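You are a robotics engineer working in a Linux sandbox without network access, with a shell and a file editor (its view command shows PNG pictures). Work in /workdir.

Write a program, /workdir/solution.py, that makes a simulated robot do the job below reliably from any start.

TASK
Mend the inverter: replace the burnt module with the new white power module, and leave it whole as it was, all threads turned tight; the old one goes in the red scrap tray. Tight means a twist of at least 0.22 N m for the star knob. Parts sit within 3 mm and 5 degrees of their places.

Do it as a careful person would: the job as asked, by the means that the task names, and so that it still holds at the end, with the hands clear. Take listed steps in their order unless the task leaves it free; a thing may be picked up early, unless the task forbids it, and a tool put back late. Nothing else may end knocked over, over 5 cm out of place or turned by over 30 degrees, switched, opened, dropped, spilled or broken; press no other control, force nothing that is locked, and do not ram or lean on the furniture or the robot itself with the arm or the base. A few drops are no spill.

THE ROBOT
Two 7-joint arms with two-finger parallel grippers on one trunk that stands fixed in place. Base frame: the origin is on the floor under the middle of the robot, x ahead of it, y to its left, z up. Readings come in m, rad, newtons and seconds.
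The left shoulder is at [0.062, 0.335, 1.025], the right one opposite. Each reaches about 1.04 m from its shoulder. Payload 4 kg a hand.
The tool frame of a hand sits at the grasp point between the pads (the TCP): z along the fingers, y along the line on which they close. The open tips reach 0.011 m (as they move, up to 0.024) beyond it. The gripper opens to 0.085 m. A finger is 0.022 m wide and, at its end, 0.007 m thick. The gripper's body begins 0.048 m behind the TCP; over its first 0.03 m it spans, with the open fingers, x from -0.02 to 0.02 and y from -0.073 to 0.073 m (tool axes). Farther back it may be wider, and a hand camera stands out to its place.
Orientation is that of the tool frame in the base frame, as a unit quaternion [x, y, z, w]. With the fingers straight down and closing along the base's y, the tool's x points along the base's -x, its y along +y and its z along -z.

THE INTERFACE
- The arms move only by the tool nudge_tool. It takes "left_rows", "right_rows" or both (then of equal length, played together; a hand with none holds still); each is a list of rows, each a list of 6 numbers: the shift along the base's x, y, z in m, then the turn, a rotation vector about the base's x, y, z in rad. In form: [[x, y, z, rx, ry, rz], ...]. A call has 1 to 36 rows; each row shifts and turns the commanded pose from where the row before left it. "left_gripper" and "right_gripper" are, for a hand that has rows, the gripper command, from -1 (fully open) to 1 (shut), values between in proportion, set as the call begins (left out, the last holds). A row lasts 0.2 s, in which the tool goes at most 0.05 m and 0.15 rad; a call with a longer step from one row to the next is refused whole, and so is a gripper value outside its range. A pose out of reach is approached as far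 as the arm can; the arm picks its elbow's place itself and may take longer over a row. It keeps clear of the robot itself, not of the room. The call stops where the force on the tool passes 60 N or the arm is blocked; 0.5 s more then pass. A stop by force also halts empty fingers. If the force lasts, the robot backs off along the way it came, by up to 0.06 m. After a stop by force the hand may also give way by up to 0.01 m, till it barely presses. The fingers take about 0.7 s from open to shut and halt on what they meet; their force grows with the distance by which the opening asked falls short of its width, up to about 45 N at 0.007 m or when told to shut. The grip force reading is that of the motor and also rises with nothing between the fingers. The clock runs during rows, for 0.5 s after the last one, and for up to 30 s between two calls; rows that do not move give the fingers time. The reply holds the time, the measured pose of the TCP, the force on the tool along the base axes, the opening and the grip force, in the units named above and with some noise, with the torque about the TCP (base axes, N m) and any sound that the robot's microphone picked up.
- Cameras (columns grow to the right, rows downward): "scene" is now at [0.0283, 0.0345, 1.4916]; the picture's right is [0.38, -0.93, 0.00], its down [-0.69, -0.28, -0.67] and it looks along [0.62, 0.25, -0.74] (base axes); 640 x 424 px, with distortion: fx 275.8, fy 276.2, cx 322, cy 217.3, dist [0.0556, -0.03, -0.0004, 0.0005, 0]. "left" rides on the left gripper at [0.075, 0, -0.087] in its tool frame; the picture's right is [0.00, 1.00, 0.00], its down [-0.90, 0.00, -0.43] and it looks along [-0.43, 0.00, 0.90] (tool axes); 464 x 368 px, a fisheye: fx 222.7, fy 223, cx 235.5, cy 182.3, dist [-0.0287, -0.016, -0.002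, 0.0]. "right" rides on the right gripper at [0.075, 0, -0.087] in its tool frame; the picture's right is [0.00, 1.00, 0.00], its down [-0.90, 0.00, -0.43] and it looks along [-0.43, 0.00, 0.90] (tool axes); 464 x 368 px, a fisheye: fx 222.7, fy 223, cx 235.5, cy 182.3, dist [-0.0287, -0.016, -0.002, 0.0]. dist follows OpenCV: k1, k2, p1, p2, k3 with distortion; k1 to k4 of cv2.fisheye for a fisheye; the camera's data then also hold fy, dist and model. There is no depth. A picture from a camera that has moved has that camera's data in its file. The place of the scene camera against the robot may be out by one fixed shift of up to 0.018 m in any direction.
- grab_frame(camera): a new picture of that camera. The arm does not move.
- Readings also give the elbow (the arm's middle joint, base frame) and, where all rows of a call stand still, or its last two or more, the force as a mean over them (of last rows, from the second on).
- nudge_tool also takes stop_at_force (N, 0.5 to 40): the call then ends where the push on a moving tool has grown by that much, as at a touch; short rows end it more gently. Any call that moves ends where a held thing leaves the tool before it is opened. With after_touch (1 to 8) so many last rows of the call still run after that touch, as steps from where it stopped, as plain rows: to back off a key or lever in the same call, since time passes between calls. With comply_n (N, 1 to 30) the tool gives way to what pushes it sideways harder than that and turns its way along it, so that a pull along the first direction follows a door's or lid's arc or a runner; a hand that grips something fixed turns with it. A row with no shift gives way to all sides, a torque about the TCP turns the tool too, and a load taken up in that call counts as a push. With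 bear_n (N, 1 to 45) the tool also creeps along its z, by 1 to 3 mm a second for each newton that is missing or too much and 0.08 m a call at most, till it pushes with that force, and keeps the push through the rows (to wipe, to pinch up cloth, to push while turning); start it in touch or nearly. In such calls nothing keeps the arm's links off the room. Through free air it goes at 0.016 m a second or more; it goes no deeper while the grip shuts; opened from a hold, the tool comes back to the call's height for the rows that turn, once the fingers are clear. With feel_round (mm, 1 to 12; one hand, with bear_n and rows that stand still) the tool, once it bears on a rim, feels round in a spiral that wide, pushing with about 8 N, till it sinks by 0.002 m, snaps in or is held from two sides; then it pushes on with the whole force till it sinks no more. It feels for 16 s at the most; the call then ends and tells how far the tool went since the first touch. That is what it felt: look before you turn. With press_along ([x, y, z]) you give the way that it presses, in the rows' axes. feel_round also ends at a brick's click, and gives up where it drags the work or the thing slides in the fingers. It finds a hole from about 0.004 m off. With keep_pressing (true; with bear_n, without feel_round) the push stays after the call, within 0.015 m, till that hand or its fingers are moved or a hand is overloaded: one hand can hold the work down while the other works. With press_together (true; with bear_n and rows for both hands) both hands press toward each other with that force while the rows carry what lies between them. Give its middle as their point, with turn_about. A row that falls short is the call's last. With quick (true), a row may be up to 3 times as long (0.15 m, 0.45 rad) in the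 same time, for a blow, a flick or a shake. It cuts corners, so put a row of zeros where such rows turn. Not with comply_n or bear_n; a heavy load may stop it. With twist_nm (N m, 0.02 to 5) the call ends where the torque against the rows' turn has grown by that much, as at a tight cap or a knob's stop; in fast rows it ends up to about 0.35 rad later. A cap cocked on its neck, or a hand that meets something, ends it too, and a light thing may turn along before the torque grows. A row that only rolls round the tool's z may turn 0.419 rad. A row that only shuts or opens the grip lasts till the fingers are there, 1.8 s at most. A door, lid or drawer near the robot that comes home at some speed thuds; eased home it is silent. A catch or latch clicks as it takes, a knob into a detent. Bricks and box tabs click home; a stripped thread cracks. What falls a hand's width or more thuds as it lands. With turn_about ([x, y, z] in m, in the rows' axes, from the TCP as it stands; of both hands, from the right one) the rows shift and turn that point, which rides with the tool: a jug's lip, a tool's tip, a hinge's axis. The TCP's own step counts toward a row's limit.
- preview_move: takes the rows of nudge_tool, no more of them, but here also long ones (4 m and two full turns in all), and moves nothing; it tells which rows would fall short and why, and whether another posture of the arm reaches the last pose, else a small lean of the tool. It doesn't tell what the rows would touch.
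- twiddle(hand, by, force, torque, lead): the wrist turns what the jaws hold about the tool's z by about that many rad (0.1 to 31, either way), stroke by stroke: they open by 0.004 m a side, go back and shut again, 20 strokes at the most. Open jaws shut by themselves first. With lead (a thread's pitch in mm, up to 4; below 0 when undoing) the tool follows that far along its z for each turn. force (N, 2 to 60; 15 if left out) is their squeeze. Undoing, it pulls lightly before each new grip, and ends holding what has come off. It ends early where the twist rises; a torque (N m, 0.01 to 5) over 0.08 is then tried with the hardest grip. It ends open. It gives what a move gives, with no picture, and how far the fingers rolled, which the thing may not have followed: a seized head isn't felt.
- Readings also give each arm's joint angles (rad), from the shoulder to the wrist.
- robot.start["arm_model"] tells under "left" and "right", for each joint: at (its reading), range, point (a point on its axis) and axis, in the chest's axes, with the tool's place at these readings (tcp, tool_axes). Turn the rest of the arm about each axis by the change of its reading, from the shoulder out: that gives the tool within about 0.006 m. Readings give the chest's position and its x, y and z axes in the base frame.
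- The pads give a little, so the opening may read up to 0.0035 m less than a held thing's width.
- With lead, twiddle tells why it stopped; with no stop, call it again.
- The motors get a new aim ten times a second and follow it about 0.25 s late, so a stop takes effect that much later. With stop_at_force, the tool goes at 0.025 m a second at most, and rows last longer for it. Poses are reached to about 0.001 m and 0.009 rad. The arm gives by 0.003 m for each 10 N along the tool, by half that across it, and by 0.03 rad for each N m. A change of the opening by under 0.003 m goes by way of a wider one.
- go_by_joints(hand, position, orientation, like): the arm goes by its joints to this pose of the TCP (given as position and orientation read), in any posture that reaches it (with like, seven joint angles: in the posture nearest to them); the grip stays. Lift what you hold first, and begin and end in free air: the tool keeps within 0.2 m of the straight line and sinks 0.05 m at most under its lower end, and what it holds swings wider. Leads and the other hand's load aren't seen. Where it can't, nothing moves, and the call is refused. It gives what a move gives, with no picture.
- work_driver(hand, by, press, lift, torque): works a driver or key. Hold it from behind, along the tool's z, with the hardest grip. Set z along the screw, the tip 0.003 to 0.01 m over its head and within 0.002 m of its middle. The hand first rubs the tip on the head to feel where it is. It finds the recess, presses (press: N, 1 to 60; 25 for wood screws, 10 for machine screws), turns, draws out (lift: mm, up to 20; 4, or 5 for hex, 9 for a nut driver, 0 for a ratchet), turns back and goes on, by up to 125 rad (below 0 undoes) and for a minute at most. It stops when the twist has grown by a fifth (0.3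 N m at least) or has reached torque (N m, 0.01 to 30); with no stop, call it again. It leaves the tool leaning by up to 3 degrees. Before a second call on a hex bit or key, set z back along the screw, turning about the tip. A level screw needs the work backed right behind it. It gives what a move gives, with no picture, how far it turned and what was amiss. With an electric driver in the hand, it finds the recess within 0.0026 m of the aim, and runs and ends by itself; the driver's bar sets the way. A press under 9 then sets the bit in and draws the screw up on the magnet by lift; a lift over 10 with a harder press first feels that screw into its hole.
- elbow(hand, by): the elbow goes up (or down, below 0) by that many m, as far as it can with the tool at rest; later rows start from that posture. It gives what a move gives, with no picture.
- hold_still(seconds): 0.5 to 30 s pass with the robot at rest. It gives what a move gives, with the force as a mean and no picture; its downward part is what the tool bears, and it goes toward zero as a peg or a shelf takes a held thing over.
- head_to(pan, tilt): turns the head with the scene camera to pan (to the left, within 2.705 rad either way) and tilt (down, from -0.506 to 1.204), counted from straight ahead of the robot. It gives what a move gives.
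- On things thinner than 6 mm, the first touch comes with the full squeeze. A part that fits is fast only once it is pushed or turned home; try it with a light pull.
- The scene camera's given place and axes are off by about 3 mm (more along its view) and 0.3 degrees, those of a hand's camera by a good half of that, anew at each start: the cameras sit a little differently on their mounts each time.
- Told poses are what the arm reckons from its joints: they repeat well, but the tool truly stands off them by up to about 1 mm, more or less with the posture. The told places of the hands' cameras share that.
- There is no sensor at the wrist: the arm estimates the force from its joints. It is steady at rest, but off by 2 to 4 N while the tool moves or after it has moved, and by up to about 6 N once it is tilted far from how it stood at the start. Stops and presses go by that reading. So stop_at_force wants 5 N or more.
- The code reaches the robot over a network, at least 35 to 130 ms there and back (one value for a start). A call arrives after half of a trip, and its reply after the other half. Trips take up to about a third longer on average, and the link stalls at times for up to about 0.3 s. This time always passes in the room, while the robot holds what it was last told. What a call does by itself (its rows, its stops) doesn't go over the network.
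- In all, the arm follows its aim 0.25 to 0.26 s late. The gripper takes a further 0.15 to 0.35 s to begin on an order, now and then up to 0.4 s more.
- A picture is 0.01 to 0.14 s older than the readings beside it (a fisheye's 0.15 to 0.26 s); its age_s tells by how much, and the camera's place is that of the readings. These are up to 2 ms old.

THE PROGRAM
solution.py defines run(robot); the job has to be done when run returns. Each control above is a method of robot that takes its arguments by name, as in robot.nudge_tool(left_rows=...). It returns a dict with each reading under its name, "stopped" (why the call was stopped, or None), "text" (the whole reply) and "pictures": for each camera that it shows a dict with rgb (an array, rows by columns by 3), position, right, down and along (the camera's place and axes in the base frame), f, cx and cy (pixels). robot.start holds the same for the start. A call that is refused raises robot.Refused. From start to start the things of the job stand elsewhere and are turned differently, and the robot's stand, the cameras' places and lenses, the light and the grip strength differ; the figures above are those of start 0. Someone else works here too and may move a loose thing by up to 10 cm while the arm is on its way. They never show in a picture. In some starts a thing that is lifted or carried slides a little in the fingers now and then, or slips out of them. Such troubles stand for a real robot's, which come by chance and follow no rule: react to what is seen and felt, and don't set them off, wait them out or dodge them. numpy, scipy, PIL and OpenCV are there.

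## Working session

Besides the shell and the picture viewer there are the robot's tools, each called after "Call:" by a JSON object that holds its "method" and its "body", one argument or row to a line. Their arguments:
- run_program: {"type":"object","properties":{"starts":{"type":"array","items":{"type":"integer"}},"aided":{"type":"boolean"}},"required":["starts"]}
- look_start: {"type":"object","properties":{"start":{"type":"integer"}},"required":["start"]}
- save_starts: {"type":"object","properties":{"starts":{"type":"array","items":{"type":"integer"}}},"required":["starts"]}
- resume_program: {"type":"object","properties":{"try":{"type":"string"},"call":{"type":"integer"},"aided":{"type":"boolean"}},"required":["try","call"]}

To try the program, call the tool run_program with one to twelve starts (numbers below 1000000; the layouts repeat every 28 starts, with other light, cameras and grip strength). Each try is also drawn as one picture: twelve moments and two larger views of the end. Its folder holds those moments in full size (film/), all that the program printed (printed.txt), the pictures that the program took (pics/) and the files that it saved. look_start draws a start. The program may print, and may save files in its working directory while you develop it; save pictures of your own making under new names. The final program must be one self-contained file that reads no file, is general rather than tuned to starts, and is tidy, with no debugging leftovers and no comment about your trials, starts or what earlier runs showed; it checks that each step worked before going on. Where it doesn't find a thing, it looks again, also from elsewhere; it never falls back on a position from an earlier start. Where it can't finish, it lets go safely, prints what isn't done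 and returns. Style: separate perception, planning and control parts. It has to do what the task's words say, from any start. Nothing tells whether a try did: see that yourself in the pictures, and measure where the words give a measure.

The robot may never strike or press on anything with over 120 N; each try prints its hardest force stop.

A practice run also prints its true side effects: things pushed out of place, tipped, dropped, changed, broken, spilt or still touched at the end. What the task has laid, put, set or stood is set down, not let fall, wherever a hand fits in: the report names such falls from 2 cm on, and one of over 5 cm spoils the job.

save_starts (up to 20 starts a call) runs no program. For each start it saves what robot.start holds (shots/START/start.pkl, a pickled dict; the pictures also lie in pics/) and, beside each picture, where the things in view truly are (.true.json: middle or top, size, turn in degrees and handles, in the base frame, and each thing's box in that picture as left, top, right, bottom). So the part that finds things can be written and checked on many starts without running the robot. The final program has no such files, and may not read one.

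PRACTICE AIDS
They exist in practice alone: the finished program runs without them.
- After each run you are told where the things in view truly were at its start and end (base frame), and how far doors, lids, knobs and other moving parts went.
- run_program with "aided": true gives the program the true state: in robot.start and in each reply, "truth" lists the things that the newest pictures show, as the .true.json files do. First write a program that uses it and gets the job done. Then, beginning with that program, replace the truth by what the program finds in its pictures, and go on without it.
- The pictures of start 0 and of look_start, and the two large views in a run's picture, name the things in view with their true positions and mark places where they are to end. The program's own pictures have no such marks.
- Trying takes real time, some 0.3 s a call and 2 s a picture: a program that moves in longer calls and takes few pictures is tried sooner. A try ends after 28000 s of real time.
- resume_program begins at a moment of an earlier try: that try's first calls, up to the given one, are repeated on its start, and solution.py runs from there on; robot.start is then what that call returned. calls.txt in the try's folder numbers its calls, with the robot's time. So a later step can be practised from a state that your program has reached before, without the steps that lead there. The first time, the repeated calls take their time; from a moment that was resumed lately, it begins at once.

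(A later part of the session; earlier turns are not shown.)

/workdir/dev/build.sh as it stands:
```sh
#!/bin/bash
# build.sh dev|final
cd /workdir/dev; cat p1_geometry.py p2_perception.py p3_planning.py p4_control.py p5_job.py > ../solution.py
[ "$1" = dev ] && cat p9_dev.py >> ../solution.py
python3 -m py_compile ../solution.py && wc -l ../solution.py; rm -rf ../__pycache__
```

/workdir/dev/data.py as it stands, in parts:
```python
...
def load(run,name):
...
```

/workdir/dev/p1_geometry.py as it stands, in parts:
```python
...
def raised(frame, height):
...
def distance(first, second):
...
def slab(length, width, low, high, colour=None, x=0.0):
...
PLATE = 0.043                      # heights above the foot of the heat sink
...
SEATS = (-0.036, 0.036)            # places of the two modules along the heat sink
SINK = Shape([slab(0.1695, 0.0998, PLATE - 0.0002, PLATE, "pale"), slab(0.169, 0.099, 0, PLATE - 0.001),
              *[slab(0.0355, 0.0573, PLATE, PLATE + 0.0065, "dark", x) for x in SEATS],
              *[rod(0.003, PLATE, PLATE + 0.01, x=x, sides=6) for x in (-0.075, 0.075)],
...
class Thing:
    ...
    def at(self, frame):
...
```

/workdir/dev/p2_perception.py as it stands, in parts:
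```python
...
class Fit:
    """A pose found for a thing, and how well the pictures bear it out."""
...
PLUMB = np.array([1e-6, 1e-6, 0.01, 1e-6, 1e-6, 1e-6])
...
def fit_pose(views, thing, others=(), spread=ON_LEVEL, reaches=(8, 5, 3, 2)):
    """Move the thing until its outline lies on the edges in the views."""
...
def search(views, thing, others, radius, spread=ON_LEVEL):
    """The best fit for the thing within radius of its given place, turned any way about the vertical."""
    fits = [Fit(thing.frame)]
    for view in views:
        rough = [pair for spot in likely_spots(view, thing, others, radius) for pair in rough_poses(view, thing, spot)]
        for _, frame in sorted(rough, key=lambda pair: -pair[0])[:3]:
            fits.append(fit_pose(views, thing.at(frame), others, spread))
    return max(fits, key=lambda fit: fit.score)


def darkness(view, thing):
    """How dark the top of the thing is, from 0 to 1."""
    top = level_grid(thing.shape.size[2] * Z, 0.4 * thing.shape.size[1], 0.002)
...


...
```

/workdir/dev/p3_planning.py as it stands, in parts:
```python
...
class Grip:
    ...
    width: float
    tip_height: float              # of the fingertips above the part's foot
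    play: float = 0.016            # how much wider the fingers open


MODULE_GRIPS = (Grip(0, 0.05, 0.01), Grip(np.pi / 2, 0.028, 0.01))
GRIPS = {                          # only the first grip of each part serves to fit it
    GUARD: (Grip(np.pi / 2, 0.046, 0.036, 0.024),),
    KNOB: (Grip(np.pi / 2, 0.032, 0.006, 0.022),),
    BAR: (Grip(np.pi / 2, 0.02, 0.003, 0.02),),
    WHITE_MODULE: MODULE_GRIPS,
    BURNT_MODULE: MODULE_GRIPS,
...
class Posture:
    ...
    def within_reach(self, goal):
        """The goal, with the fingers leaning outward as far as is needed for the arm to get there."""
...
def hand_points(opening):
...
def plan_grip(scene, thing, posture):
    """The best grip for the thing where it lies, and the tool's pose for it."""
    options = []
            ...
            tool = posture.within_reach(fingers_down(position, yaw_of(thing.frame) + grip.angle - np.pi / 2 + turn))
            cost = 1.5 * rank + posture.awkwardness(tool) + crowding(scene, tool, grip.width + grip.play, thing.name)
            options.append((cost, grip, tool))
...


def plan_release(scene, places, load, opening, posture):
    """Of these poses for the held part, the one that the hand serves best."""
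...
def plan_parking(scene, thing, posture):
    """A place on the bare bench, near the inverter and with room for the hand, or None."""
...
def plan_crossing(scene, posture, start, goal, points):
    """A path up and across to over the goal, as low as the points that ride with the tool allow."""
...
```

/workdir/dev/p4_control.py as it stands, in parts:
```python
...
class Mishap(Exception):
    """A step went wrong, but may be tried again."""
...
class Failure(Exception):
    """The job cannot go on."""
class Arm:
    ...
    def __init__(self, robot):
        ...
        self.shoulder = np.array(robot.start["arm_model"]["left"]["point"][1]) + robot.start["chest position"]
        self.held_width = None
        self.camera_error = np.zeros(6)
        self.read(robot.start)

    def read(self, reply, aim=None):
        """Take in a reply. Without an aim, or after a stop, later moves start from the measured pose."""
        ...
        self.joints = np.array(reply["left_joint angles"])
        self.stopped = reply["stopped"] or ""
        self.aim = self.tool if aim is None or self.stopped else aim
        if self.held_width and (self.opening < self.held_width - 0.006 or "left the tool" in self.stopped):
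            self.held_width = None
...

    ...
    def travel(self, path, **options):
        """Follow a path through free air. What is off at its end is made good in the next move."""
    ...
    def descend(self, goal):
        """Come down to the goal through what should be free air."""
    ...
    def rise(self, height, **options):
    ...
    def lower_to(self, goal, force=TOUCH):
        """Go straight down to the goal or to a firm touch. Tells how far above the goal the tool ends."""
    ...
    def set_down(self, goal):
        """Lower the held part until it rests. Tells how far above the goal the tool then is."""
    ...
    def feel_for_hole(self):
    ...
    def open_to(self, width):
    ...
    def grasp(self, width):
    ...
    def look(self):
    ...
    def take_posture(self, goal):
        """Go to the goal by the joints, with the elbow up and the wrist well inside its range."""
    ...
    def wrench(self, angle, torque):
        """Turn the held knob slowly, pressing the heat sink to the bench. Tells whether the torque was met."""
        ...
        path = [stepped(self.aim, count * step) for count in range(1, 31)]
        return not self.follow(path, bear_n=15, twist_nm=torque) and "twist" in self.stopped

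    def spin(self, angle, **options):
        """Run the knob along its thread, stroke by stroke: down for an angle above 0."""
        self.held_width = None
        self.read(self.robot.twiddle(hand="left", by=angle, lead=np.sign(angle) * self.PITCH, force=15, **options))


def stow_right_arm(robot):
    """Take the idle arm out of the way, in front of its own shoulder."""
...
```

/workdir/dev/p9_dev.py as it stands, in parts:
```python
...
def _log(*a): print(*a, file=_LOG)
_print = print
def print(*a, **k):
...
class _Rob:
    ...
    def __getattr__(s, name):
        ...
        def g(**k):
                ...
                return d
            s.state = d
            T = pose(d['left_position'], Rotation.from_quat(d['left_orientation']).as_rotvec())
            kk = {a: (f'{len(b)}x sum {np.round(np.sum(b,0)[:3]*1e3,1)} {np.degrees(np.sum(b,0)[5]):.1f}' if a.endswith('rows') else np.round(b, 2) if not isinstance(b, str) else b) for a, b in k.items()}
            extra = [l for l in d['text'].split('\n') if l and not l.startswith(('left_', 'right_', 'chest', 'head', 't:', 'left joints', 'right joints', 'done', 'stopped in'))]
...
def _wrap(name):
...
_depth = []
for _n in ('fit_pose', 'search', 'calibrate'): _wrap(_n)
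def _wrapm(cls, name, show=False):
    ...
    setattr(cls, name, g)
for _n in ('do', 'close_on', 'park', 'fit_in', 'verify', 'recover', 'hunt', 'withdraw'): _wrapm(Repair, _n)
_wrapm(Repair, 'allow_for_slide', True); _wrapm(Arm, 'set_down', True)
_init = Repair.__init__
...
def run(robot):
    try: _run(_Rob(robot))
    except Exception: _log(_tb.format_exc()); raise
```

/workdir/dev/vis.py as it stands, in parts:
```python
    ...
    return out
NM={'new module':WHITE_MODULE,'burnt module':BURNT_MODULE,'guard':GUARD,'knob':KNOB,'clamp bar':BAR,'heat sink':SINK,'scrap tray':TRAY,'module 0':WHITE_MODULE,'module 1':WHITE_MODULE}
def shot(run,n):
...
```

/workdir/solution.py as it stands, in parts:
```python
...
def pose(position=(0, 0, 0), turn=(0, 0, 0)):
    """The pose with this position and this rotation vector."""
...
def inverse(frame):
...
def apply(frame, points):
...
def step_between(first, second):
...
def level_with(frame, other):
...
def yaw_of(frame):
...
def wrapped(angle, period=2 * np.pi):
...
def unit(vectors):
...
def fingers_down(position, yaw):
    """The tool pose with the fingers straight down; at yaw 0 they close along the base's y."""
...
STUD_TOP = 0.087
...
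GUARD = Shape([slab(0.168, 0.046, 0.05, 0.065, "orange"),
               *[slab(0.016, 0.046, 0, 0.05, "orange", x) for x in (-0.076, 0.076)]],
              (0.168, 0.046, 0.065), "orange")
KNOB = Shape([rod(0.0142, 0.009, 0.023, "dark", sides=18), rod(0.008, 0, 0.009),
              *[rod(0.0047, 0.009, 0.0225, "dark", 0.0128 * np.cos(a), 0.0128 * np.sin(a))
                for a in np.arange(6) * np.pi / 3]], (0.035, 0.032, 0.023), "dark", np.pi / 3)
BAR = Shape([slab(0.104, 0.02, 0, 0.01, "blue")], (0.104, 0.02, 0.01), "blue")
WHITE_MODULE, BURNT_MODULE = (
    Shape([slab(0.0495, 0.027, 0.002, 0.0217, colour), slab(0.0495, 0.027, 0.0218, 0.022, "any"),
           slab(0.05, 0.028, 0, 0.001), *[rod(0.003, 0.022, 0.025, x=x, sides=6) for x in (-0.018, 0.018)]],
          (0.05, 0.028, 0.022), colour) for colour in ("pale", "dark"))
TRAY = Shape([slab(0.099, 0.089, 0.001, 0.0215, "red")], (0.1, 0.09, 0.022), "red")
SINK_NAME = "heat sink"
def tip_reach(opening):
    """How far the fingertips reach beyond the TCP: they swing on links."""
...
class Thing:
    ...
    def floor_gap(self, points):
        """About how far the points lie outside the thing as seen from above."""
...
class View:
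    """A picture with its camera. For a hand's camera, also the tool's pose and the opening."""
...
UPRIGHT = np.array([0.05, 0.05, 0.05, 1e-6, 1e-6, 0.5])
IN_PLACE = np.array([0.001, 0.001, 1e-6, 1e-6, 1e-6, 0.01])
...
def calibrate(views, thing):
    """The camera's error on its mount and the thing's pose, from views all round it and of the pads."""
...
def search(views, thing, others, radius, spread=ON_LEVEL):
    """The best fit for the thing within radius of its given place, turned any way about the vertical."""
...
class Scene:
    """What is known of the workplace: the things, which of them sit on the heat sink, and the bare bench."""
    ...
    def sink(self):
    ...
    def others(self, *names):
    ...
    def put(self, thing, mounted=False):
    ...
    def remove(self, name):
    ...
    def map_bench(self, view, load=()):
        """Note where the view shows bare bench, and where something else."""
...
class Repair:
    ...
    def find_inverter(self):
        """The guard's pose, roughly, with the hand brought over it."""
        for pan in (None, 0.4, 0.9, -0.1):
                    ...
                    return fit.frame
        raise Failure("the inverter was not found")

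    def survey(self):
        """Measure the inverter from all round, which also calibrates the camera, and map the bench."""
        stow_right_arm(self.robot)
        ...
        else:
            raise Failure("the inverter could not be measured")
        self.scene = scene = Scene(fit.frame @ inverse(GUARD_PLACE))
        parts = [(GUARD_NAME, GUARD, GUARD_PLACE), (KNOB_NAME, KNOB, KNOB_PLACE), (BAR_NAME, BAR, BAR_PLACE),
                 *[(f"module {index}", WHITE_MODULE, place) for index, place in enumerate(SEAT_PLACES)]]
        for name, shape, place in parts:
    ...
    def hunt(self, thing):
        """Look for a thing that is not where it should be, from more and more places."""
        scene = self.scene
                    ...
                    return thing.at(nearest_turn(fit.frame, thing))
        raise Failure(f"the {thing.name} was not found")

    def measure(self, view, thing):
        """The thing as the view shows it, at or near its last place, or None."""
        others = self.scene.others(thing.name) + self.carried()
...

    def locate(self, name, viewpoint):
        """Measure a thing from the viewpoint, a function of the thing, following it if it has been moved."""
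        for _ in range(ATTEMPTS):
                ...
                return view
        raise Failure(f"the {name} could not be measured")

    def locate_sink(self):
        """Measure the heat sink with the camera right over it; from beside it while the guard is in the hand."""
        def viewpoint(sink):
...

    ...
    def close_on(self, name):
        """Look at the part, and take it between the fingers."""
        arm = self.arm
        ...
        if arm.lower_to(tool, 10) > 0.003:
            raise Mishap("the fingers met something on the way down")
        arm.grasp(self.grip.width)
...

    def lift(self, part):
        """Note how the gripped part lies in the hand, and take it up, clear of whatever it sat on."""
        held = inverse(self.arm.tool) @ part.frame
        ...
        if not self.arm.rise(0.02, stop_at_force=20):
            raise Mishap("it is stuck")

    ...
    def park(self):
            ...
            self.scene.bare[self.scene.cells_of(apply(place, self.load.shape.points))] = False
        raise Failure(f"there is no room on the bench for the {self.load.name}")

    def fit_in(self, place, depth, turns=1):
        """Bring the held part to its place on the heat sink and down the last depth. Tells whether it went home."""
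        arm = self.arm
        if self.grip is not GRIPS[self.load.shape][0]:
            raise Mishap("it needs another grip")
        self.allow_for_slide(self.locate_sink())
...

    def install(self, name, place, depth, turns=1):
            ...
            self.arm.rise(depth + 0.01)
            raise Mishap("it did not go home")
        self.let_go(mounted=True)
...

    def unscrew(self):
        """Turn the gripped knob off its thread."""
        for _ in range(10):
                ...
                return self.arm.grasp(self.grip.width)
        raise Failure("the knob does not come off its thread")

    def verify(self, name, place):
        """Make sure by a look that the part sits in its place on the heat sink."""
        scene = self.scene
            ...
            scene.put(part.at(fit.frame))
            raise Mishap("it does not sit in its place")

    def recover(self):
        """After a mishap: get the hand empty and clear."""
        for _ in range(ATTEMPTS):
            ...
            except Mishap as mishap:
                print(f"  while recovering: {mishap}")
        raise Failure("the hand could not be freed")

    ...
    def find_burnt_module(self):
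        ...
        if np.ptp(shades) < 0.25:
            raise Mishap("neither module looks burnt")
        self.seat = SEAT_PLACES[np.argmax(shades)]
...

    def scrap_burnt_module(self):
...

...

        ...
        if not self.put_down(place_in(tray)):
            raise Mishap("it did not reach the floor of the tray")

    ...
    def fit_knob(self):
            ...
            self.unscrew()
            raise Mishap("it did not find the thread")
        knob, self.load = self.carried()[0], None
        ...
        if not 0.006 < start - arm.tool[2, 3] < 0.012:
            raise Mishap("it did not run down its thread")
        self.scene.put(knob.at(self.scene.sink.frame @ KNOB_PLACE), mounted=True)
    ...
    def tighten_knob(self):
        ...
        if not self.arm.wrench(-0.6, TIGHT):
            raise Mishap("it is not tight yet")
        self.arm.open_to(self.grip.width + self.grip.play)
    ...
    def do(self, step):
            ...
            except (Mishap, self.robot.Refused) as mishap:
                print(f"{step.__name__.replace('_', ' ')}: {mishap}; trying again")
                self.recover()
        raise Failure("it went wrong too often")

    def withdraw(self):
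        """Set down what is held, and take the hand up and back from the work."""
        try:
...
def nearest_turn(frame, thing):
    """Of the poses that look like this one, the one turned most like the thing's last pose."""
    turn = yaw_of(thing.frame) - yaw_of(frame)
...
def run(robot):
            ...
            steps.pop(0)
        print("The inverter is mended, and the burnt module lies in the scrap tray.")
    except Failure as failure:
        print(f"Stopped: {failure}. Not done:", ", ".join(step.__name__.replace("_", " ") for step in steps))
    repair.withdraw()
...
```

View /tmp/m.png

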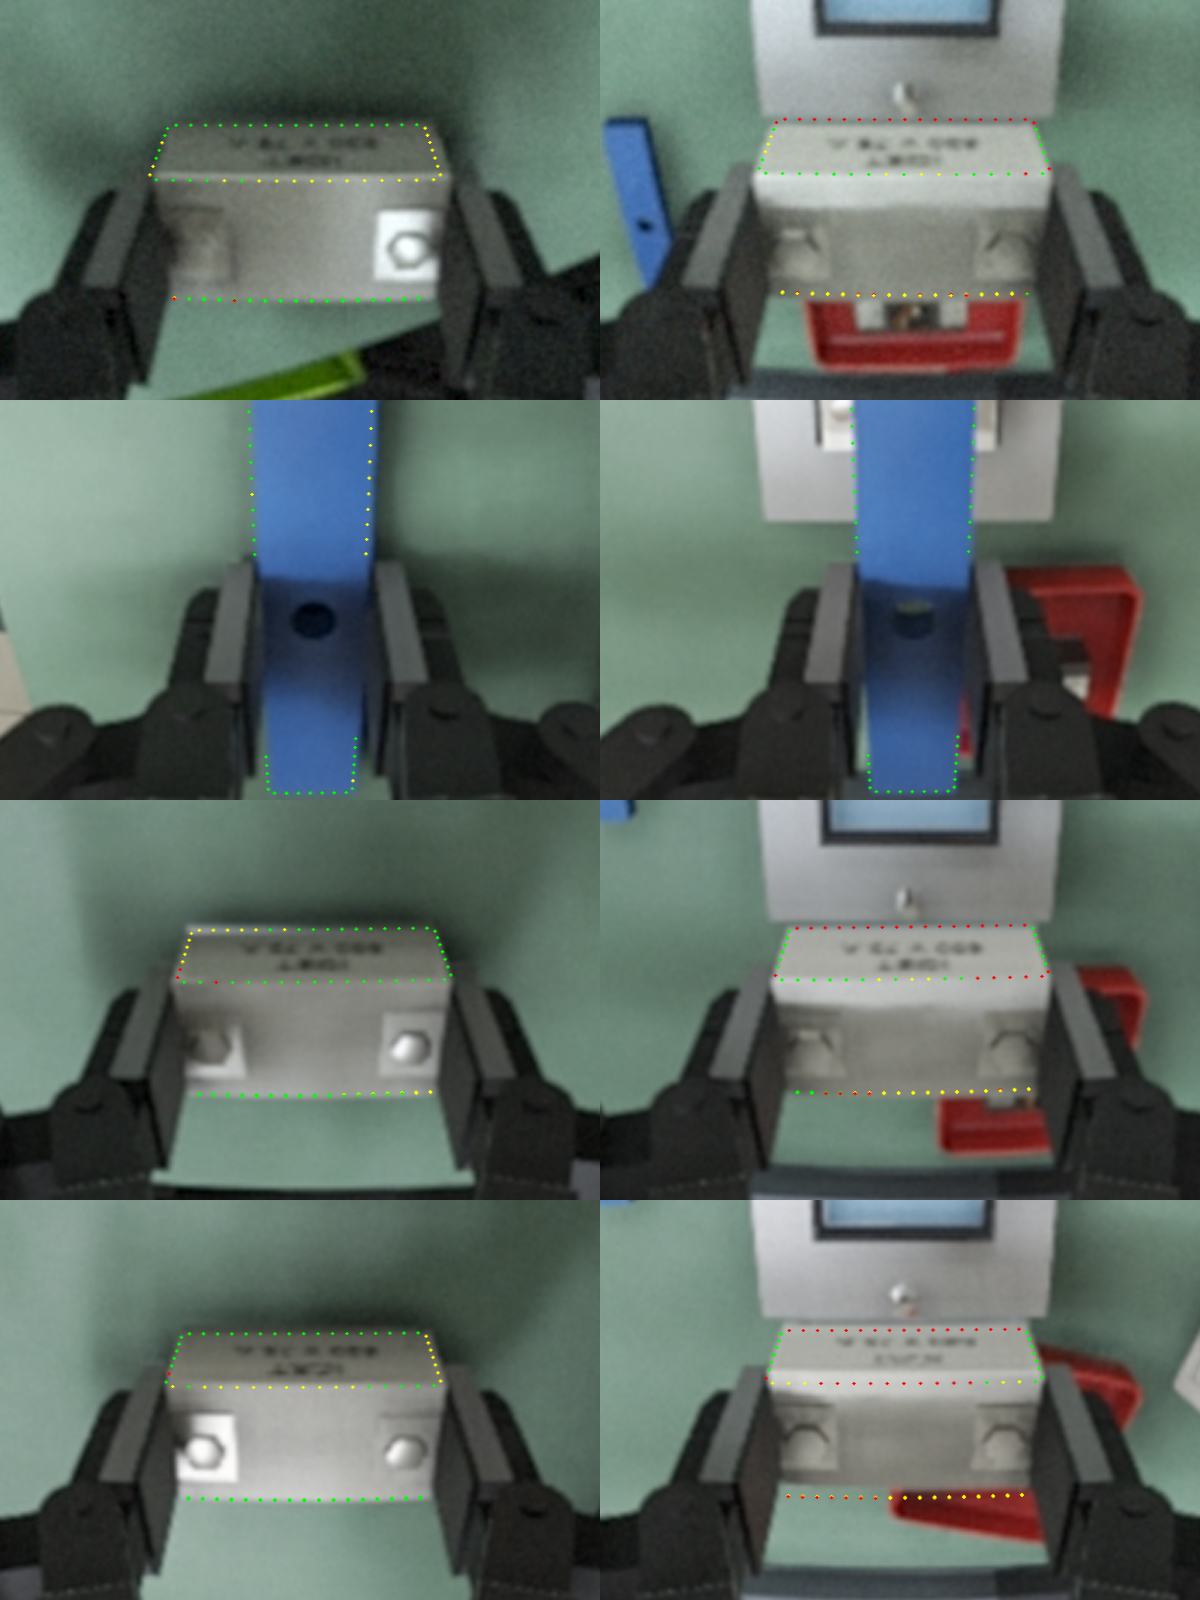

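```bash
cd /workdir && cp -r dev dev_017 && python3 - <<'E'
import re
def sub(f,a,b,n=1):
    s=open(f).read(); assert s.count(a)>=1,(f,a); assert n==0 or s.count(a)==n,(f,a,s.count(a)); open(f,'w').write(s.replace(a,b))
sub('dev/p1_geometry.py','''*[slab(0.0355, 0.0573, PLATE, PLATE + 0.0065, "dark", x) for x in SEATS]''','''*[slab(0.0355, 0.0573, PLATE, PLATE + 0.0065, x=x) for x in SEATS]''')
p='dev/p2_perception.py'
sub(p,'''    fits = [Fit(thing.frame)]
    for view in views:''','''    fits = [fit_pose(views, thing, others, spread)]
    for view in views:''')
sub(p,'''def darkness(view, thing):''','''def slide_of(view, thing):
    """The fit of a held thing that may have slid straight down between the fingers."""
    drops = np.arange(0, 0.4 * thing.shape.size[2], 0.004)
    fits = [fit_pose([view], thing.at(raised(thing.frame, -drop)), (), PLUMB, (4, 3, 2)) for drop in drops]
    return max(fits, key=lambda fit: fit.confirmed - fit.refuted - 10 * distance(fit.frame, thing.frame))


def darkness(view, thing):''')
p='dev/p4_control.py'
sub(p,'''and "twist" in self.stopped''','''and "torque" in self.stopped''')
sub(p,'''        """Run the knob along its thread, stroke by stroke: down for an angle above 0."""
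        self.held_width = None
        self.read(self.robot.twiddle(hand="left", by=angle, lead=np.sign(angle) * self.PITCH, force=15, **options))''',
'''        """Run the knob along its thread, down for an angle above 0. Tells how far the fingers rolled."""
        self.held_width = None
        reply = self.robot.twiddle(hand="left", by=angle, lead=np.sign(angle) * self.PITCH, force=15, **options)
        self.read(reply)
        return reply["fingers rolled"]''')
sub(p,'''        self.stopped = reply["stopped"] or ""
''','''        self.stopped = reply["stopped"] or ""
        self.clicked = self.clicked or "click" in reply["text"]
''')
sub(p,'''        self.held_width = None
        self.camera_error''','''        self.held_width = None
        self.clicked = False
        self.camera_error''')
E
python3 - <<'E'
import pickle
d=pickle.load(open('/workdir/runs/017_start8/p160.pkl','rb')); print(d.keys()); print(d['text'][:600])
s=pickle.load(open('/workdir/shots/0/start.pkl','rb')); print(s.keys())
E
grep -rh "fingers rolled" /workdir/runs/0{05,06,07,08,09,10,11}*/printed.txt | head -5 | cut -c1-400; grep -rhi "click" /workdir/runs/*/printed.txt /workdir/runs/*/log.txt | head | cut -c1-300
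```

```text
dict_keys(['stopped', 'text', 'taken', 'truth', 'pictures', 'state', 'mount', 'things', 'load'])
taken
dict_keys(['stopped', 'text', 't', 'left_position', 'left_orientation', 'left_wrist_force', 'left_ft_torque', 'left_gripper_width', 'left_gripper_force', 'left_joint angles', 'left_elbow', 'right_position', 'right_orientation', 'right_wrist_force', 'right_ft_torque', 'right_gripper_width', 'right_gripper_force', 'right_joint angles', 'right_elbow', 'chest position', 'chest axes', 'head pan, tilt', 'pictures', 'arm_model'])
    ['fingers rolled: -6.283', 'strokes: 4'] [0.157, 0.883, 0.36, 1.182, -0.316, 1.119, -1.346]
    ['fingers rolled: -6.283', 'strokes: 4'] [0.161, 0.883, 0.358, 1.178, -0.304, 1.122, -1.353]
    ['fingers rolled: -12.566', 'strokes: 6'] [0.161, 0.881, 0.358, 1.164, -0.298, 1.14, -1.36]
    ['fingers rolled: -12.566', 'strokes: 6'] [0.166, 0.887, 0.363, 1.147, -0.29, 1.164, -1.377]
    ['fingers rolled: -4.712', 'strokes: 3', 'stopped: it has come off its thread and is still held'] [0.319, 0.939, 0.717, 1.148, -0.576, 1.253, -2.777]
```

```bash
cd /workdir && cat > dev/p5_job.py <<'E'


# ======================================================================================
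# The job
# ======================================================================================

GUARD_NAME, KNOB_NAME, BAR_NAME, TRAY_NAME = "guard", "knob", "clamp bar", "scrap tray"
NEW_NAME, BURNT_NAME, SOUND_NAME = "new module", "burnt module", "sound module"

GUARD_PLACE = pose(PLATE * Z)      # places on the heat sink
BAR_PLACE = pose((PLATE + 0.022) * Z)
KNOB_PLACE = pose((PLATE + 0.032) * Z)
SEAT_PLACES = [pose((x, 0, PLATE), np.pi / 2 * Z) for x in SEATS]

SURE = 0.6                         # the least score of a fit that is acted on
TIGHT = 0.38                       # N m: well over the 0.22 asked for, far below what the thread bears
ATTEMPTS = 5


def nearest_turn(frame, thing):
    """Of the poses that look like this one, the one turned most like the thing's last pose."""
    turn = yaw_of(thing.frame) - yaw_of(frame)
    return frame @ pose(turn=(turn - wrapped(turn, thing.shape.period)) * Z)


def like_turns(place, period):
    return [place @ pose(turn=turn * Z) for turn in np.arange(0, 2 * np.pi - 0.01, period)]


class Repair:
    def __init__(self, robot):
        self.robot = robot
        self.arm = Arm(robot)
        self.scene = None
        self.load = None           # the held part, with its pose in the tool frame
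        self.grip = None
        self.seat = None           # the place of the burnt module on the heat sink

    # ---- moving and looking ----

    def move_to(self, goal):
        points = hand_points(self.arm.opening)
        if self.load:
            load = apply(self.load.frame, self.load.shape.points)
            points = np.vstack([points, load, load + 0.25 * self.load.shape.size[2] * Z])     # it may slide
        posture = self.arm.posture
        goal = posture.within_reach(goal)
        crossing = plan_crossing(self.scene, posture, self.arm.aim, goal, points)
        self.arm.travel(crossing)
        if distance(crossing[-1], goal) > 0.001:
            self.arm.descend(goal)

    def carried(self):
        return [self.load.at(self.arm.tool @ self.load.frame)] if self.load else []

    def look_from(self, tool):
        self.move_to(tool)
        return self.arm.look()

    def find_inverter(self):
        """The guard's pose, roughly, with the hand brought over it."""
        for pan in (None, 0.4, 0.9, -0.1):
            if pan is not None:
                self.robot.head_to(pan=pan, tilt=0.85)
            view = View(self.robot.grab_frame(camera="scene")["pictures"]["scene"])
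            fits = []
            for level in np.arange(0.68, 0.91, 0.05):
                ahead = view.eye + view.axes[2] * (level - view.eye[2]) / view.axes[2, 2]
                fits.append(search([view], Thing(GUARD_NAME, GUARD, pose(ahead)), (), 0.4, UPRIGHT))
            for fit in sorted(fits, key=lambda fit: -fit.score)[:2]:
                position = fit.frame[:3, 3]
                above = fingers_down([*(position[:2] - 0.1 * unit(position[:2])), max(position[2] + 0.2, 1.02)], -1.57)
                self.arm.take_posture(self.arm.posture.within_reach(above))
                fit = search([self.arm.look()], Thing(GUARD_NAME, GUARD, fit.frame), (), 0.15, UPRIGHT)
                if fit.score > 0.75:
                    return fit.frame
        raise Failure("the inverter was not found")

    def survey(self):
        """Measure the inverter from all round, which also calibrates the camera, and map the bench."""
        stow_right_arm(self.robot)
        self.arm.open_to(0.085)
        guard = Thing(GUARD_NAME, GUARD, self.find_inverter())
        for _ in range(ATTEMPTS):
            self.scene = Scene(guard.frame @ inverse(GUARD_PLACE))
            self.scene.put(guard, mounted=True)
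            views = [self.look_from(fingers_down(apply(guard.frame, height * Z), yaw))
                     for height, yaw in ((0.18, -0.1), (0.18, -3.1), (0.18, -1.57), (0.11, -1.57))]
            guard = guard.at(search(views[2:], guard, (), 0.15, UPRIGHT).frame)
            self.arm.camera_error, fit = calibrate(views, guard)
            if fit.score > 0.85:
                break
        else:
            raise Failure("the inverter could not be measured")
        self.scene = scene = Scene(fit.frame @ inverse(GUARD_PLACE))
        parts = [(GUARD_NAME, GUARD, GUARD_PLACE), (KNOB_NAME, KNOB, KNOB_PLACE), (BAR_NAME, BAR, BAR_PLACE),
                 *[(f"module {index}", WHITE_MODULE, place) for index, place in enumerate(SEAT_PLACES)]]
        for name, shape, place in parts:
            scene.put(Thing(name, shape, scene.sink.frame @ place), mounted=True)
        for name, shape in ((TRAY_NAME, TRAY), (NEW_NAME, WHITE_MODULE)):
            thing = Thing(name, shape, scene.sink.frame)
            fit = search(views[:3], thing, scene.others(), 0.4)
            scene.put(thing.at(fit.frame) if fit.score > SURE else self.hunt(thing))
        for view in views:
            scene.map_bench(view)

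    def obstacles(self, name):
        """The things that may hide this one, wherever it may be."""
        riders = self.scene.mounted if name == SINK_NAME else ()
        return self.scene.others(name, *riders) + self.carried()

    def hunt(self, thing, level=None):
        """Look for a thing that is not where it should be, from more and more places."""
        scene = self.scene
        around = [thing.frame[:3, 3], *[scene.sink.frame[:3, 3] + shift for shift in (-0.12 * X, -0.2 * Y, 0.2 * Y)]]
        for centre in around:
            for yaw in (-1.57, -3.1, -0.3):
                view = self.look_from(fingers_down([*centre[:2], scene.level + 0.2], yaw))
                flat = thing.at(pose([*centre[:2], level or scene.level], yaw_of(thing.frame) * Z))
                fit = search([view], flat, self.obstacles(thing.name), 0.3)
                if fit.score > SURE:
                    return thing.at(nearest_turn(fit.frame, thing))
        raise Failure(f"the {thing.name} was not found")

    def measure(self, view, thing):
        """The thing as the view shows it, at or near its last place, or None."""
        fit = fit_pose([view], thing, self.scene.others(thing.name) + self.carried())
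        if fit.confirmed - fit.refuted < 0.7 or fit.visible < 0.3:
            fit = max(fit, search([view], thing, self.obstacles(thing.name), 0.15), key=lambda fit: fit.score)
            if fit.score < SURE:
                return None
        return thing.at(nearest_turn(fit.frame, thing))

    def locate(self, name, viewpoint):
        """Measure a thing from the viewpoint, a function of the thing, following it if it has been moved."""
        scene = self.scene
        for _ in range(ATTEMPTS):
            known, mounted = scene.things[name], name in scene.mounted
            view = self.look_from(viewpoint(known))
            seen = self.measure(view, known)
            found = seen or self.hunt(known, known.frame[2, 3] if mounted else None)
            scene.put(scene.sink.at(found.frame @ inverse(known.frame) @ scene.sink.frame) if mounted else found)
            if seen and distance(seen.frame, known.frame) < 0.012:
                scene.map_bench(view, self.carried())
                return view
        raise Failure(f"the {name} could not be measured")

    def locate_sink(self):
        """Measure the heat sink with the camera right over it; from beside it while the guard is in the hand."""
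        def viewpoint(sink):
            above = fingers_down(apply(sink.frame, 0.16 * Z), wrapped(yaw_of(sink.frame) + np.pi / 2, np.pi) - np.pi / 2)
            return above @ pose(-0.085 * Y if self.load and self.load.shape is GUARD else -0.055 * X)
        return self.locate(SINK_NAME, viewpoint)

    def locate_part(self, name):
        scene = self.scene
        if name not in scene.mounted or name == GUARD_NAME:
            self.locate(name, lambda thing: raised(plan_grip(scene, thing, self.arm.posture)[1], 0.055))
            return
        view = self.locate_sink()
        part = scene.things[name]
        turns = np.arange(4) * np.pi / 12 if part.shape is KNOB else [0]
        spread = np.array([0.0003, 0.0003, 1e-6, 1e-6, 1e-6, 0.2 if part.shape is KNOB else 0.02])
        fits = [fit_pose([view], part.at(part.frame @ pose(turn=turn * Z)), scene.others(name), spread, (3, 2))
                for turn in turns]
        fit = max(fits, key=lambda fit: fit.score)
        if fit.refuted > 0.6:
            scene.put(self.hunt(part))
            return self.locate_part(name)
        scene.put(part.at(fit.frame), mounted=True)

    # ---- handling ----

    def close_on(self, name):
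        """Look at the part, and take it between the fingers."""
        arm = self.arm
        arm.open_to(0.085)
        self.locate_part(name)
        part = self.scene.things[name]
        self.grip, tool = plan_grip(self.scene, part, arm.posture)
        arm.open_to(self.grip.opening)
        self.move_to(raised(tool, 0.035))
        if arm.lower_to(tool, 10) > 0.003:
            raise Mishap("the fingers met something on the way down")
        arm.grasp(self.grip.width)
        return part

    def lift(self, part):
        """Note how the gripped part lies in the hand, and take it up, clear of whatever it sat on."""
        start, mounted = self.arm.tool, part.name in self.scene.mounted
        held = inverse(start) @ part.frame
        held[1, 3] = 0
        self.load = part.at(held)
        self.scene.remove(part.name)
        if not self.arm.rise(0.02, stop_at_force=20):
            self.arm.lower_to(start)
            self.let_go(mounted)
            raise Mishap("it is stuck")

    def pick(self, name):
        part = self.close_on(name)
        fit = fit_pose([self.arm.look()], part, self.scene.others(name), IN_PLACE, (4, 2))
        self.lift(part.at(fit.frame) if fit.confirmed > 0.5 else part)

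    def allow_for_slide(self, view):
        """See how far the held part has slid down between the fingers, and reckon with that from now on."""
        expected = self.carried()[0]
        fit = slide_of(view, expected)
        slide = expected.frame[2, 3] - fit.frame[2, 3]
        if fit.confirmed < 0.25 or slide < 0.0015:
            return 0.0
        self.load = self.load.at(inverse(view.tool) @ fit.frame)
        return slide

    def open_and_rise(self):
        self.arm.open_to(self.grip.opening)
        self.arm.rise(0.03)

    def let_go(self, mounted=False):
        part, self.load = self.carried()[0], None
        self.scene.put(part, mounted)
        self.open_and_rise()

    def lower_load(self, tool, margin):
        """Lower the held part until it rests. Tells whether it got to within the margin of its goal."""
        short = self.arm.set_down(tool)
        if short > margin:
            short -= self.allow_for_slide(self.arm.look())
        return abs(short) < margin

    def release_pose(self, places):
        """The best of these places for the held part, and the tool's pose for it."""
        place = plan_release(self.scene, places, self.load, self.grip.opening, self.arm.posture)
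        return place, place @ inverse(self.load.frame)

    def put_down(self, places):
        """Set the held part down at one of the places. Tells whether it came to rest at the right height."""
        place, tool = self.release_pose(places)
        self.move_to(raised(tool, 0.03))
        if not self.lower_load(tool, 0.0085):
            self.arm.rise(0.02)
            return False
        part = self.carried()[0]
        self.let_go()
        self.scene.put(part.at(pose([*part.frame[:2, 3], place[2, 3]], yaw_of(part.frame) * Z)))
        return True

    def park(self):
        for _ in range(ATTEMPTS):
            place = plan_parking(self.scene, self.carried()[0], self.arm.posture)
            if place is None:
                break
            if self.put_down(like_turns(place, self.load.shape.period)):
                return
            self.scene.bare &= self.load.at(place).floor_gap(self.scene.grid) > 0
        raise Failure(f"there is no room on the bench for the {self.load.name}")

    def fit_in(self, place, depth):
        """Bring the held part to its place on the heat sink and down the last depth. Tells whether it went home."""
        arm = self.arm
        if self.grip is not GRIPS[self.load.shape][0]:
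            raise Mishap("it needs another grip")
        self.allow_for_slide(self.locate_sink())
        place, tool = self.release_pose(like_turns(self.scene.sink.frame @ place, self.load.shape.period))
        self.move_to(raised(tool, depth + 0.016))
        arm.descend(raised(tool, depth + 0.006))
        if self.lower_load(tool, depth / 2):
            return True
        arm.feel_for_hole()
        return abs(self.carried()[0].frame[2, 3] - place[2, 3]) < depth / 2

    def install(self, name, place, depth, push=None):
        """Take the part up, put it in its place on the heat sink, and push it home."""
        self.pick(name)
        if not self.fit_in(place, depth):
            self.arm.rise(depth + 0.01)
            raise Mishap("it did not go home")
        if push:
            self.arm.lower_to(raised(self.arm.aim, -0.012), push)
        part = self.carried()[0]
        self.let_go()
        self.scene.put(part.at(nearest_turn(self.scene.sink.frame @ place, part)), mounted=True)

    def unscrew(self):
        """Turn the gripped knob off its thread."""
        for _ in range(10):
            self.arm.spin(-31)
            if "come off" in self.arm.stopped:
                return self.arm.grasp(self.grip.width)
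        raise Failure("the knob does not come off its thread")

    def check_by_eye(self, name, place):
        """Make sure by a look that the part sits in its place on the heat sink."""
        scene = self.scene
        self.arm.open_to(0.085)
        view = self.locate_sink()
        part = scene.things[name]
        part = part.at(nearest_turn(scene.sink.frame @ place, part))
        fit = fit_pose([view], part, scene.others(name), reaches=(5, 3, 2))
        off = step_between(part.frame, fit.frame)
        if fit.refuted > 0.3 or np.linalg.norm(off[:3]) > 0.0025 or abs(off[5]) > 0.075:
            scene.put(part.at(fit.frame))
            raise Mishap("it does not sit in its place")

    def feel_top(self, name):
        """The height at which the shut fingers meet the top of the part."""
        part = self.scene.things[name]
        top = apply(part.frame, (part.shape.size[2] + tip_reach(0)) * Z)
        tool = min((fingers_down(top, yaw_of(part.frame) + turn) for turn in (-np.pi / 2, np.pi / 2)),
                   key=self.arm.posture.awkwardness)
        self.arm.open_to(0)
        self.move_to(raised(tool, 0.02))
        self.arm.set_down(tool)
        return self.arm.tool[2, 3]

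    def recover(self):
        """After a mishap: get the hand empty and clear."""
        for _ in range(ATTEMPTS):
            try:
                if self.load and self.arm.held_width:
                    self.arm.rise(0.02)
                    self.park()
                elif self.load:
                    lost, self.load = self.carried()[0], None
                    self.scene.put(lost.at(level_with(lost.frame, self.scene.sink.frame)))
                    self.arm.rise(0.02)
                    self.arm.open_to(0.085)
                    self.scene.put(self.hunt(lost))
                else:
                    self.arm.open_to(min(self.arm.opening + 0.014, 0.085))
                    self.arm.rise(0.04)
                return
            except Mishap as mishap:
                print(f"  while recovering: {mishap}")
        raise Failure("the hand could not be freed")

    # ---- the steps ----

    def take_off_guard(self):
        self.pick(GUARD_NAME)
        self.park()

    def take_off_knob(self):
        arm = self.arm
        knob = self.close_on(KNOB_NAME)
        if KNOB_NAME in self.scene.mounted:
            held = inverse(arm.tool) @ knob.frame
            arm.wrench(0.5, 1.0)
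            self.unscrew()
            knob = knob.at(arm.tool @ held)
        self.lift(knob)
        self.park()

    def take_off_bar(self):
        self.pick(BAR_NAME)
        self.park()

    def find_burnt_module(self):
        scene = self.scene
        self.arm.open_to(0.085)
        view = self.locate_sink()
        shades = [darkness(view, scene.things[f"module {index}"]) for index in range(len(SEATS))]
        if np.ptp(shades) < 0.25:
            raise Mishap("neither module looks burnt")
        self.seat = SEAT_PLACES[np.argmax(shades)]
        for index, (name, shape) in zip(np.argsort(shades), ((SOUND_NAME, WHITE_MODULE), (BURNT_NAME, BURNT_MODULE))):
            scene.remove(f"module {index}")
            scene.put(Thing(name, shape, scene.sink.frame @ SEAT_PLACES[index]), mounted=True)

    def scrap_burnt_module(self):
        scene = self.scene

        def places_in(tray):
            return like_turns(raised(tray.frame, 0.004), np.pi / 2)

        self.pick(BURNT_NAME)
        self.locate(TRAY_NAME, lambda tray: raised(self.release_pose(places_in(tray))[1] @ pose(-0.05 * X), 0.08))
        if not self.put_down(places_in(scene.things[TRAY_NAME])):
            raise Mishap("it did not reach the floor of the tray")
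        self.arm.open_to(0.085)
        viewpoint = raised(self.arm.aim @ pose(-0.05 * X), 0.05)
        view = self.locate(TRAY_NAME, lambda tray: viewpoint)
        module, tray = scene.things[BURNT_NAME], scene.things[TRAY_NAME]
        if darkness(view, module) < 0.4 or tray.floor_gap(apply(module.frame, module.shape.points)).max() > 0:
            raise Mishap("it does not lie in the tray")

    def fit_new_module(self):
        self.install(NEW_NAME, self.seat, 0.005)
        if abs(self.feel_top(NEW_NAME) - self.feel_top(SOUND_NAME)) > 0.0015:
            raise Mishap("it is not level with the other module")

    def fit_bar(self):
        self.install(BAR_NAME, BAR_PLACE, STUD_TOP - BAR_PLACE[2, 3])
        self.check_by_eye(BAR_NAME, BAR_PLACE)

    def fit_knob(self):
        arm = self.arm
        if KNOB_NAME in self.scene.mounted:
            self.take_off_knob()
        self.pick(KNOB_NAME)
        if not self.fit_in(pose((STUD_TOP - 0.0045) * Z), 0.0045):
            self.unscrew()
            raise Mishap("it did not find the thread")
        knob, self.load = self.carried()[0], None
        self.scene.put(knob.at(self.scene.sink.frame @ KNOB_PLACE), mounted=True)
        turns = 0
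        while turns < 12:
            turns += max(arm.spin(12, torque=0.25), 0.5) / (2 * np.pi)
            if "twist" in arm.stopped:
                break
        if not 4.5 < turns < 12:
            raise Mishap("it did not run down its thread")
        self.open_and_rise()

    def tighten_knob(self):
        """Turn the knob until it holds the full torque without giving way."""
        arm = self.arm
        self.close_on(KNOB_NAME)
        for _ in range(3):
            before = arm.tool
            if arm.wrench(-0.6, TIGHT) and abs(step_between(before, arm.tool)[5]) < 0.06:
                break
        else:
            raise Mishap("it is not tight yet")
        self.open_and_rise()
        self.check_by_eye(BAR_NAME, BAR_PLACE)

    def fit_guard(self):
        self.install(GUARD_NAME, GUARD_PLACE, 0.01, push=20)
        self.check_by_eye(GUARD_NAME, GUARD_PLACE)

    def do(self, step):
        for _ in range(ATTEMPTS):
            try:
                return step()
            except (Mishap, self.robot.Refused) as mishap:
                print(f"{step.__name__.replace('_', ' ')}: {mishap}; trying again")
                self.recover()
        raise Failure("it went wrong too often")

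    def withdraw(self):
        """Set down what is held, and take the hand up and back from the work."""
        arm = self.arm
        try:
            if self.load and arm.held_width:
                self.park()
        except (Mishap, Failure, self.robot.Refused):
            if arm.held_width:
                arm.lower_to(level_with(arm.aim, self.scene.sink.frame))
        self.load = None
        arm.open_to(min(arm.opening + 0.014, 0.085))
        arm.rise(0.03)
        if self.scene:
            self.move_to(level_with(pose(-0.1 * X) @ arm.aim, raised(self.scene.sink.frame, 0.25)))


def run(robot):
    repair = Repair(robot)
    steps = [repair.survey, repair.take_off_guard, repair.take_off_knob, repair.take_off_bar,
             repair.find_burnt_module, repair.scrap_burnt_module, repair.fit_new_module, repair.fit_bar,
             repair.fit_knob, repair.tighten_knob, repair.fit_guard]
    try:
        while steps:
            repair.do(steps[0])
            steps.pop(0)
        print("The inverter is mended, and the burnt module lies in the scrap tray.")
    except (Failure, robot.Refused) as failure:
        print(f"Stopped: {failure}. Not done:", ", ".join(step.__name__.replace("_", " ") for step in steps))
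    try:
        repair.withdraw()
    except (Mishap, robot.Refused) as mishap:
        print(f"The hand is not clear of the work: {mishap}")
E
python3 - <<'E'
def sub(f,a,b,n=1):
    s=open(f).read(); assert s.count(a)>=1,(f,a); assert n==0 or s.count(a)==n,(f,a,s.count(a)); open(f,'w').write(s.replace(a,b))
p='/workdir/dev/p3_planning.py'
sub(p,'''    play: float = 0.016            # how much wider the fingers open
''','''    opening: float                 # of the fingers before and after
''')
sub(p,'''(Grip(0, 0.05, 0.01), Grip(np.pi / 2, 0.028, 0.01))''','''(Grip(0, 0.05, 0.01, 0.066), Grip(np.pi / 2, 0.028, 0.01, 0.044))''')
sub(p,'0.046, 0.036, 0.024','0.046, 0.036, 0.07'); sub(p,'0.032, 0.006, 0.022','0.032, 0.006, 0.054'); sub(p,'0.02, 0.003, 0.02)','0.02, 0.003, 0.04)')
sub(p,'grip.width + grip.play','grip.opening')
p='/workdir/dev/p4_control.py'
sub(p,'''        self.clicked = self.clicked or "click" in reply["text"]
''',''); sub(p,'''        self.clicked = False
''','')
p='/workdir/dev/p9_dev.py'
sub(p,"'verify', 'recover'","'check_by_eye', 'recover'")
sub(p,"for _n in ('fit_pose', 'search', 'calibrate'): _wrap(_n)","for _n in ('fit_pose', 'search', 'calibrate', 'slide_of'): _wrap(_n)")
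sub(p,"_wrapm(Arm, 'set_down', True)","_wrapm(Arm, 'set_down', True); _wrapm(Repair, 'feel_top', True)")
sub(p,"    except Exception: _log(_tb.format_exc()); raise","    except Exception as e: _log(_tb.format_exc()); _print('CRASH', repr(e))")
sub(p,"            s.state = d\n","            s.state = d\n            if name == 'twiddle' and 'fingers rolled' not in d: _log('KEYS', list(d))\n")
sub('/workdir/dev/vis.py',"'module 0':WHITE_MODULE","'sound module':WHITE_MODULE,'module 0':WHITE_MODULE")
E
dev/build.sh dev && cat >> solution.py <<'E'
def _run(robot):
    r = Repair(robot)
    for s in (r.survey, r.take_off_guard, r.fit_guard): r.do(s)
    r.withdraw()
    print(r.arm.spin(0.3))
E
```

```text
1366 ../solution.py
```

Call:
{"method": "run_program", "body": {
  "starts": [10,14,4,13],
  "aided": true
}}

```text
start 10: the program ran to its end; ended at 111 s after 58 calls; force stops 0; side effects: none; picture: runs/018_start10/film.png
truly, at the start (base frame, m): white power module middle [0.665, 0.371, 0.795], turned -90.0 degrees; white power module middle [0.53, 0.252, 0.752], turned -98.0 degrees; blue clamp bar middle [0.665, 0.335, 0.81], turned -90.0 degrees; orange finger guard middle [0.665, 0.335, 0.816], turned -90.0 degrees; burnt module middle [0.665, 0.299, 0.795], turned -90.0 degrees; red scrap tray top [0.72, 0.157, 0.744], turned -90.0 degrees; finned heat sink middle [0.665, 0.335, 0.783], turned -90.0 degrees; grey caddy middle [0.651, -0.025, 0.753], turned -90.0 degrees
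truly, at the end (base frame, m): white power module middle [0.665, 0.371, 0.795], turned -90.0 degrees; white power module middle [0.53, 0.252, 0.752], turned -98.0 degrees; blue clamp bar middle [0.665, 0.335, 0.81], turned -90.0 degrees; orange finger guard middle [0.665, 0.335, 0.816], turned -90.0 degrees; burnt module middle [0.665, 0.299, 0.795], turned -90.0 degrees; red scrap tray top [0.72, 0.157, 0.744], turned -90.0 degrees; finned heat sink middle [0.665, 0.335, 0.783], turned -90.0 degrees; red scrap tray middle [0.72, 0.157, 0.751], turned -90.0 degrees; leaflet middle [0.934, 0.332, 0.873], turned -84.0 degrees; grey caddy middle [0.651, -0.025, 0.753], turned -90.0 degrees
0.0

start 14: the program ran to its end; ended at 106 s after 59 calls; force stops 0; side effects: none; picture: runs/018_start14/film.png
truly, at the start (base frame, m): white power module middle [0.665, 0.321, 0.795], turned -90.0 degrees; white power module middle [0.527, 0.267, 0.752], turned -26.0 degrees; blue clamp bar middle [0.665, 0.285, 0.81], turned -90.0 degrees; orange finger guard middle [0.665, 0.285, 0.816], turned -90.0 degrees; burnt module middle [0.665, 0.249, 0.795], turned -90.0 degrees; red scrap tray top [0.668, 0.094, 0.744], turned -179.0 degrees; grey caddy middle [0.651, -0.075, 0.753], turned -90.0 degrees; tone generator cord middle [0.52, 0.891, 0.779]; red scrap tray middle [0.668, 0.094, 0.751], turned -179.0 degrees; finned heat sink middle [0.665, 0.285, 0.783], turned -90.0 degrees
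truly, at the end (base frame, m): white power module middle [0.665, 0.321, 0.795], turned -90.0 degrees; white power module middle [0.527, 0.267, 0.752], turned -26.0 degrees; blue clamp bar middle [0.665, 0.285, 0.81], turned -90.0 degrees; orange finger guard middle [0.665, 0.285, 0.816], turned -90.0 degrees; burnt module middle [0.665, 0.249, 0.795], turned -90.0 degrees; red scrap tray top [0.668, 0.094, 0.744], turned -179.0 degrees; finned heat sink middle [0.665, 0.285, 0.783], turned -90.0 degrees; red scrap tray middle [0.668, 0.094, 0.751], turned -179.0 degrees; leaflet middle [0.873, 0.38, 0.873], turned -79.0 degrees; grey caddy middle [0.651, -0.075, 0.753], turned -90.0 degrees
0.0

start 4: the program ran to its end; ended at 115 s after 61 calls; force stops 0; side effects: none; picture: runs/018_start4/film.png
truly, at the start (base frame, m): white power module middle [0.665, 0.371, 0.795], turned -90.0 degrees; white power module middle [0.547, 0.184, 0.752], turned -146.0 degrees; blue clamp bar middle [0.665, 0.335, 0.81], turned -90.0 degrees; orange finger guard middle [0.665, 0.335, 0.816], turned -90.0 degrees; burnt module middle [0.665, 0.299, 0.795], turned -90.0 degrees; red scrap tray top [0.707, 0.159, 0.744], turned 100.0 degrees; finned heat sink middle [0.665, 0.335, 0.783], turned -90.0 degrees
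truly, at the end (base frame, m): white power module middle [0.665, 0.371, 0.795], turned -90.0 degrees; white power module middle [0.547, 0.184, 0.752], turned -146.0 degrees; blue clamp bar middle [0.665, 0.335, 0.81], turned -90.0 degrees; orange finger guard middle [0.665, 0.335, 0.816], turned -90.0 degrees; burnt module middle [0.665, 0.299, 0.795], turned -90.0 degrees; red scrap tray top [0.707, 0.159, 0.744], turned 100.0 degrees; finned heat sink middle [0.665, 0.335, 0.783], turned -90.0 degrees; red scrap tray middle [0.707, 0.159, 0.751], turned 100.0 degrees; leaflet middle [0.912, 0.409, 0.873], turned -83.0 degrees; grey caddy middle [0.651, -0.025, 0.753], turned -90.0 degrees
0.0

start 13: the program ran to its end; ended at 108 s after 61 calls; force stops 0; side effects: none; picture: runs/018_start13/film.png
truly, at the start (base frame, m): white power module middle [0.665, 0.321, 0.795], turned -90.0 degrees; white power module middle [0.575, 0.136, 0.752], turned 88.0 degrees; blue clamp bar middle [0.665, 0.285, 0.81], turned -90.0 degrees; orange finger guard middle [0.665, 0.285, 0.816], turned -90.0 degrees; burnt module middle [0.665, 0.249, 0.795], turned -90.0 degrees; red scrap tray top [0.72, 0.107, 0.744], turned -90.0 degrees; finned heat sink middle [0.665, 0.285, 0.783], turned -90.0 degrees; grey caddy middle [0.651, -0.075, 0.753], turned -90.0 degrees
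truly, at the end (base frame, m): white power module middle [0.665, 0.321, 0.795], turned -90.0 degrees; white power module middle [0.575, 0.136, 0.752], turned 88.0 degrees; blue clamp bar middle [0.665, 0.285, 0.81], turned -90.0 degrees; orange finger guard middle [0.665, 0.285, 0.816], turned -90.0 degrees; burnt module middle [0.665, 0.249, 0.795], turned -90.0 degrees; red scrap tray top [0.72, 0.107, 0.744], turned -90.0 degrees; finned heat sink middle [0.665, 0.285, 0.783], turned -90.0 degrees; red scrap tray middle [0.72, 0.107, 0.751], turned -90.0 degrees; leaflet middle [0.902, 0.277, 0.873], turned -90.0 degrees; grey caddy middle [0.651, -0.075, 0.753], turned -90.0 degrees
0.0
```

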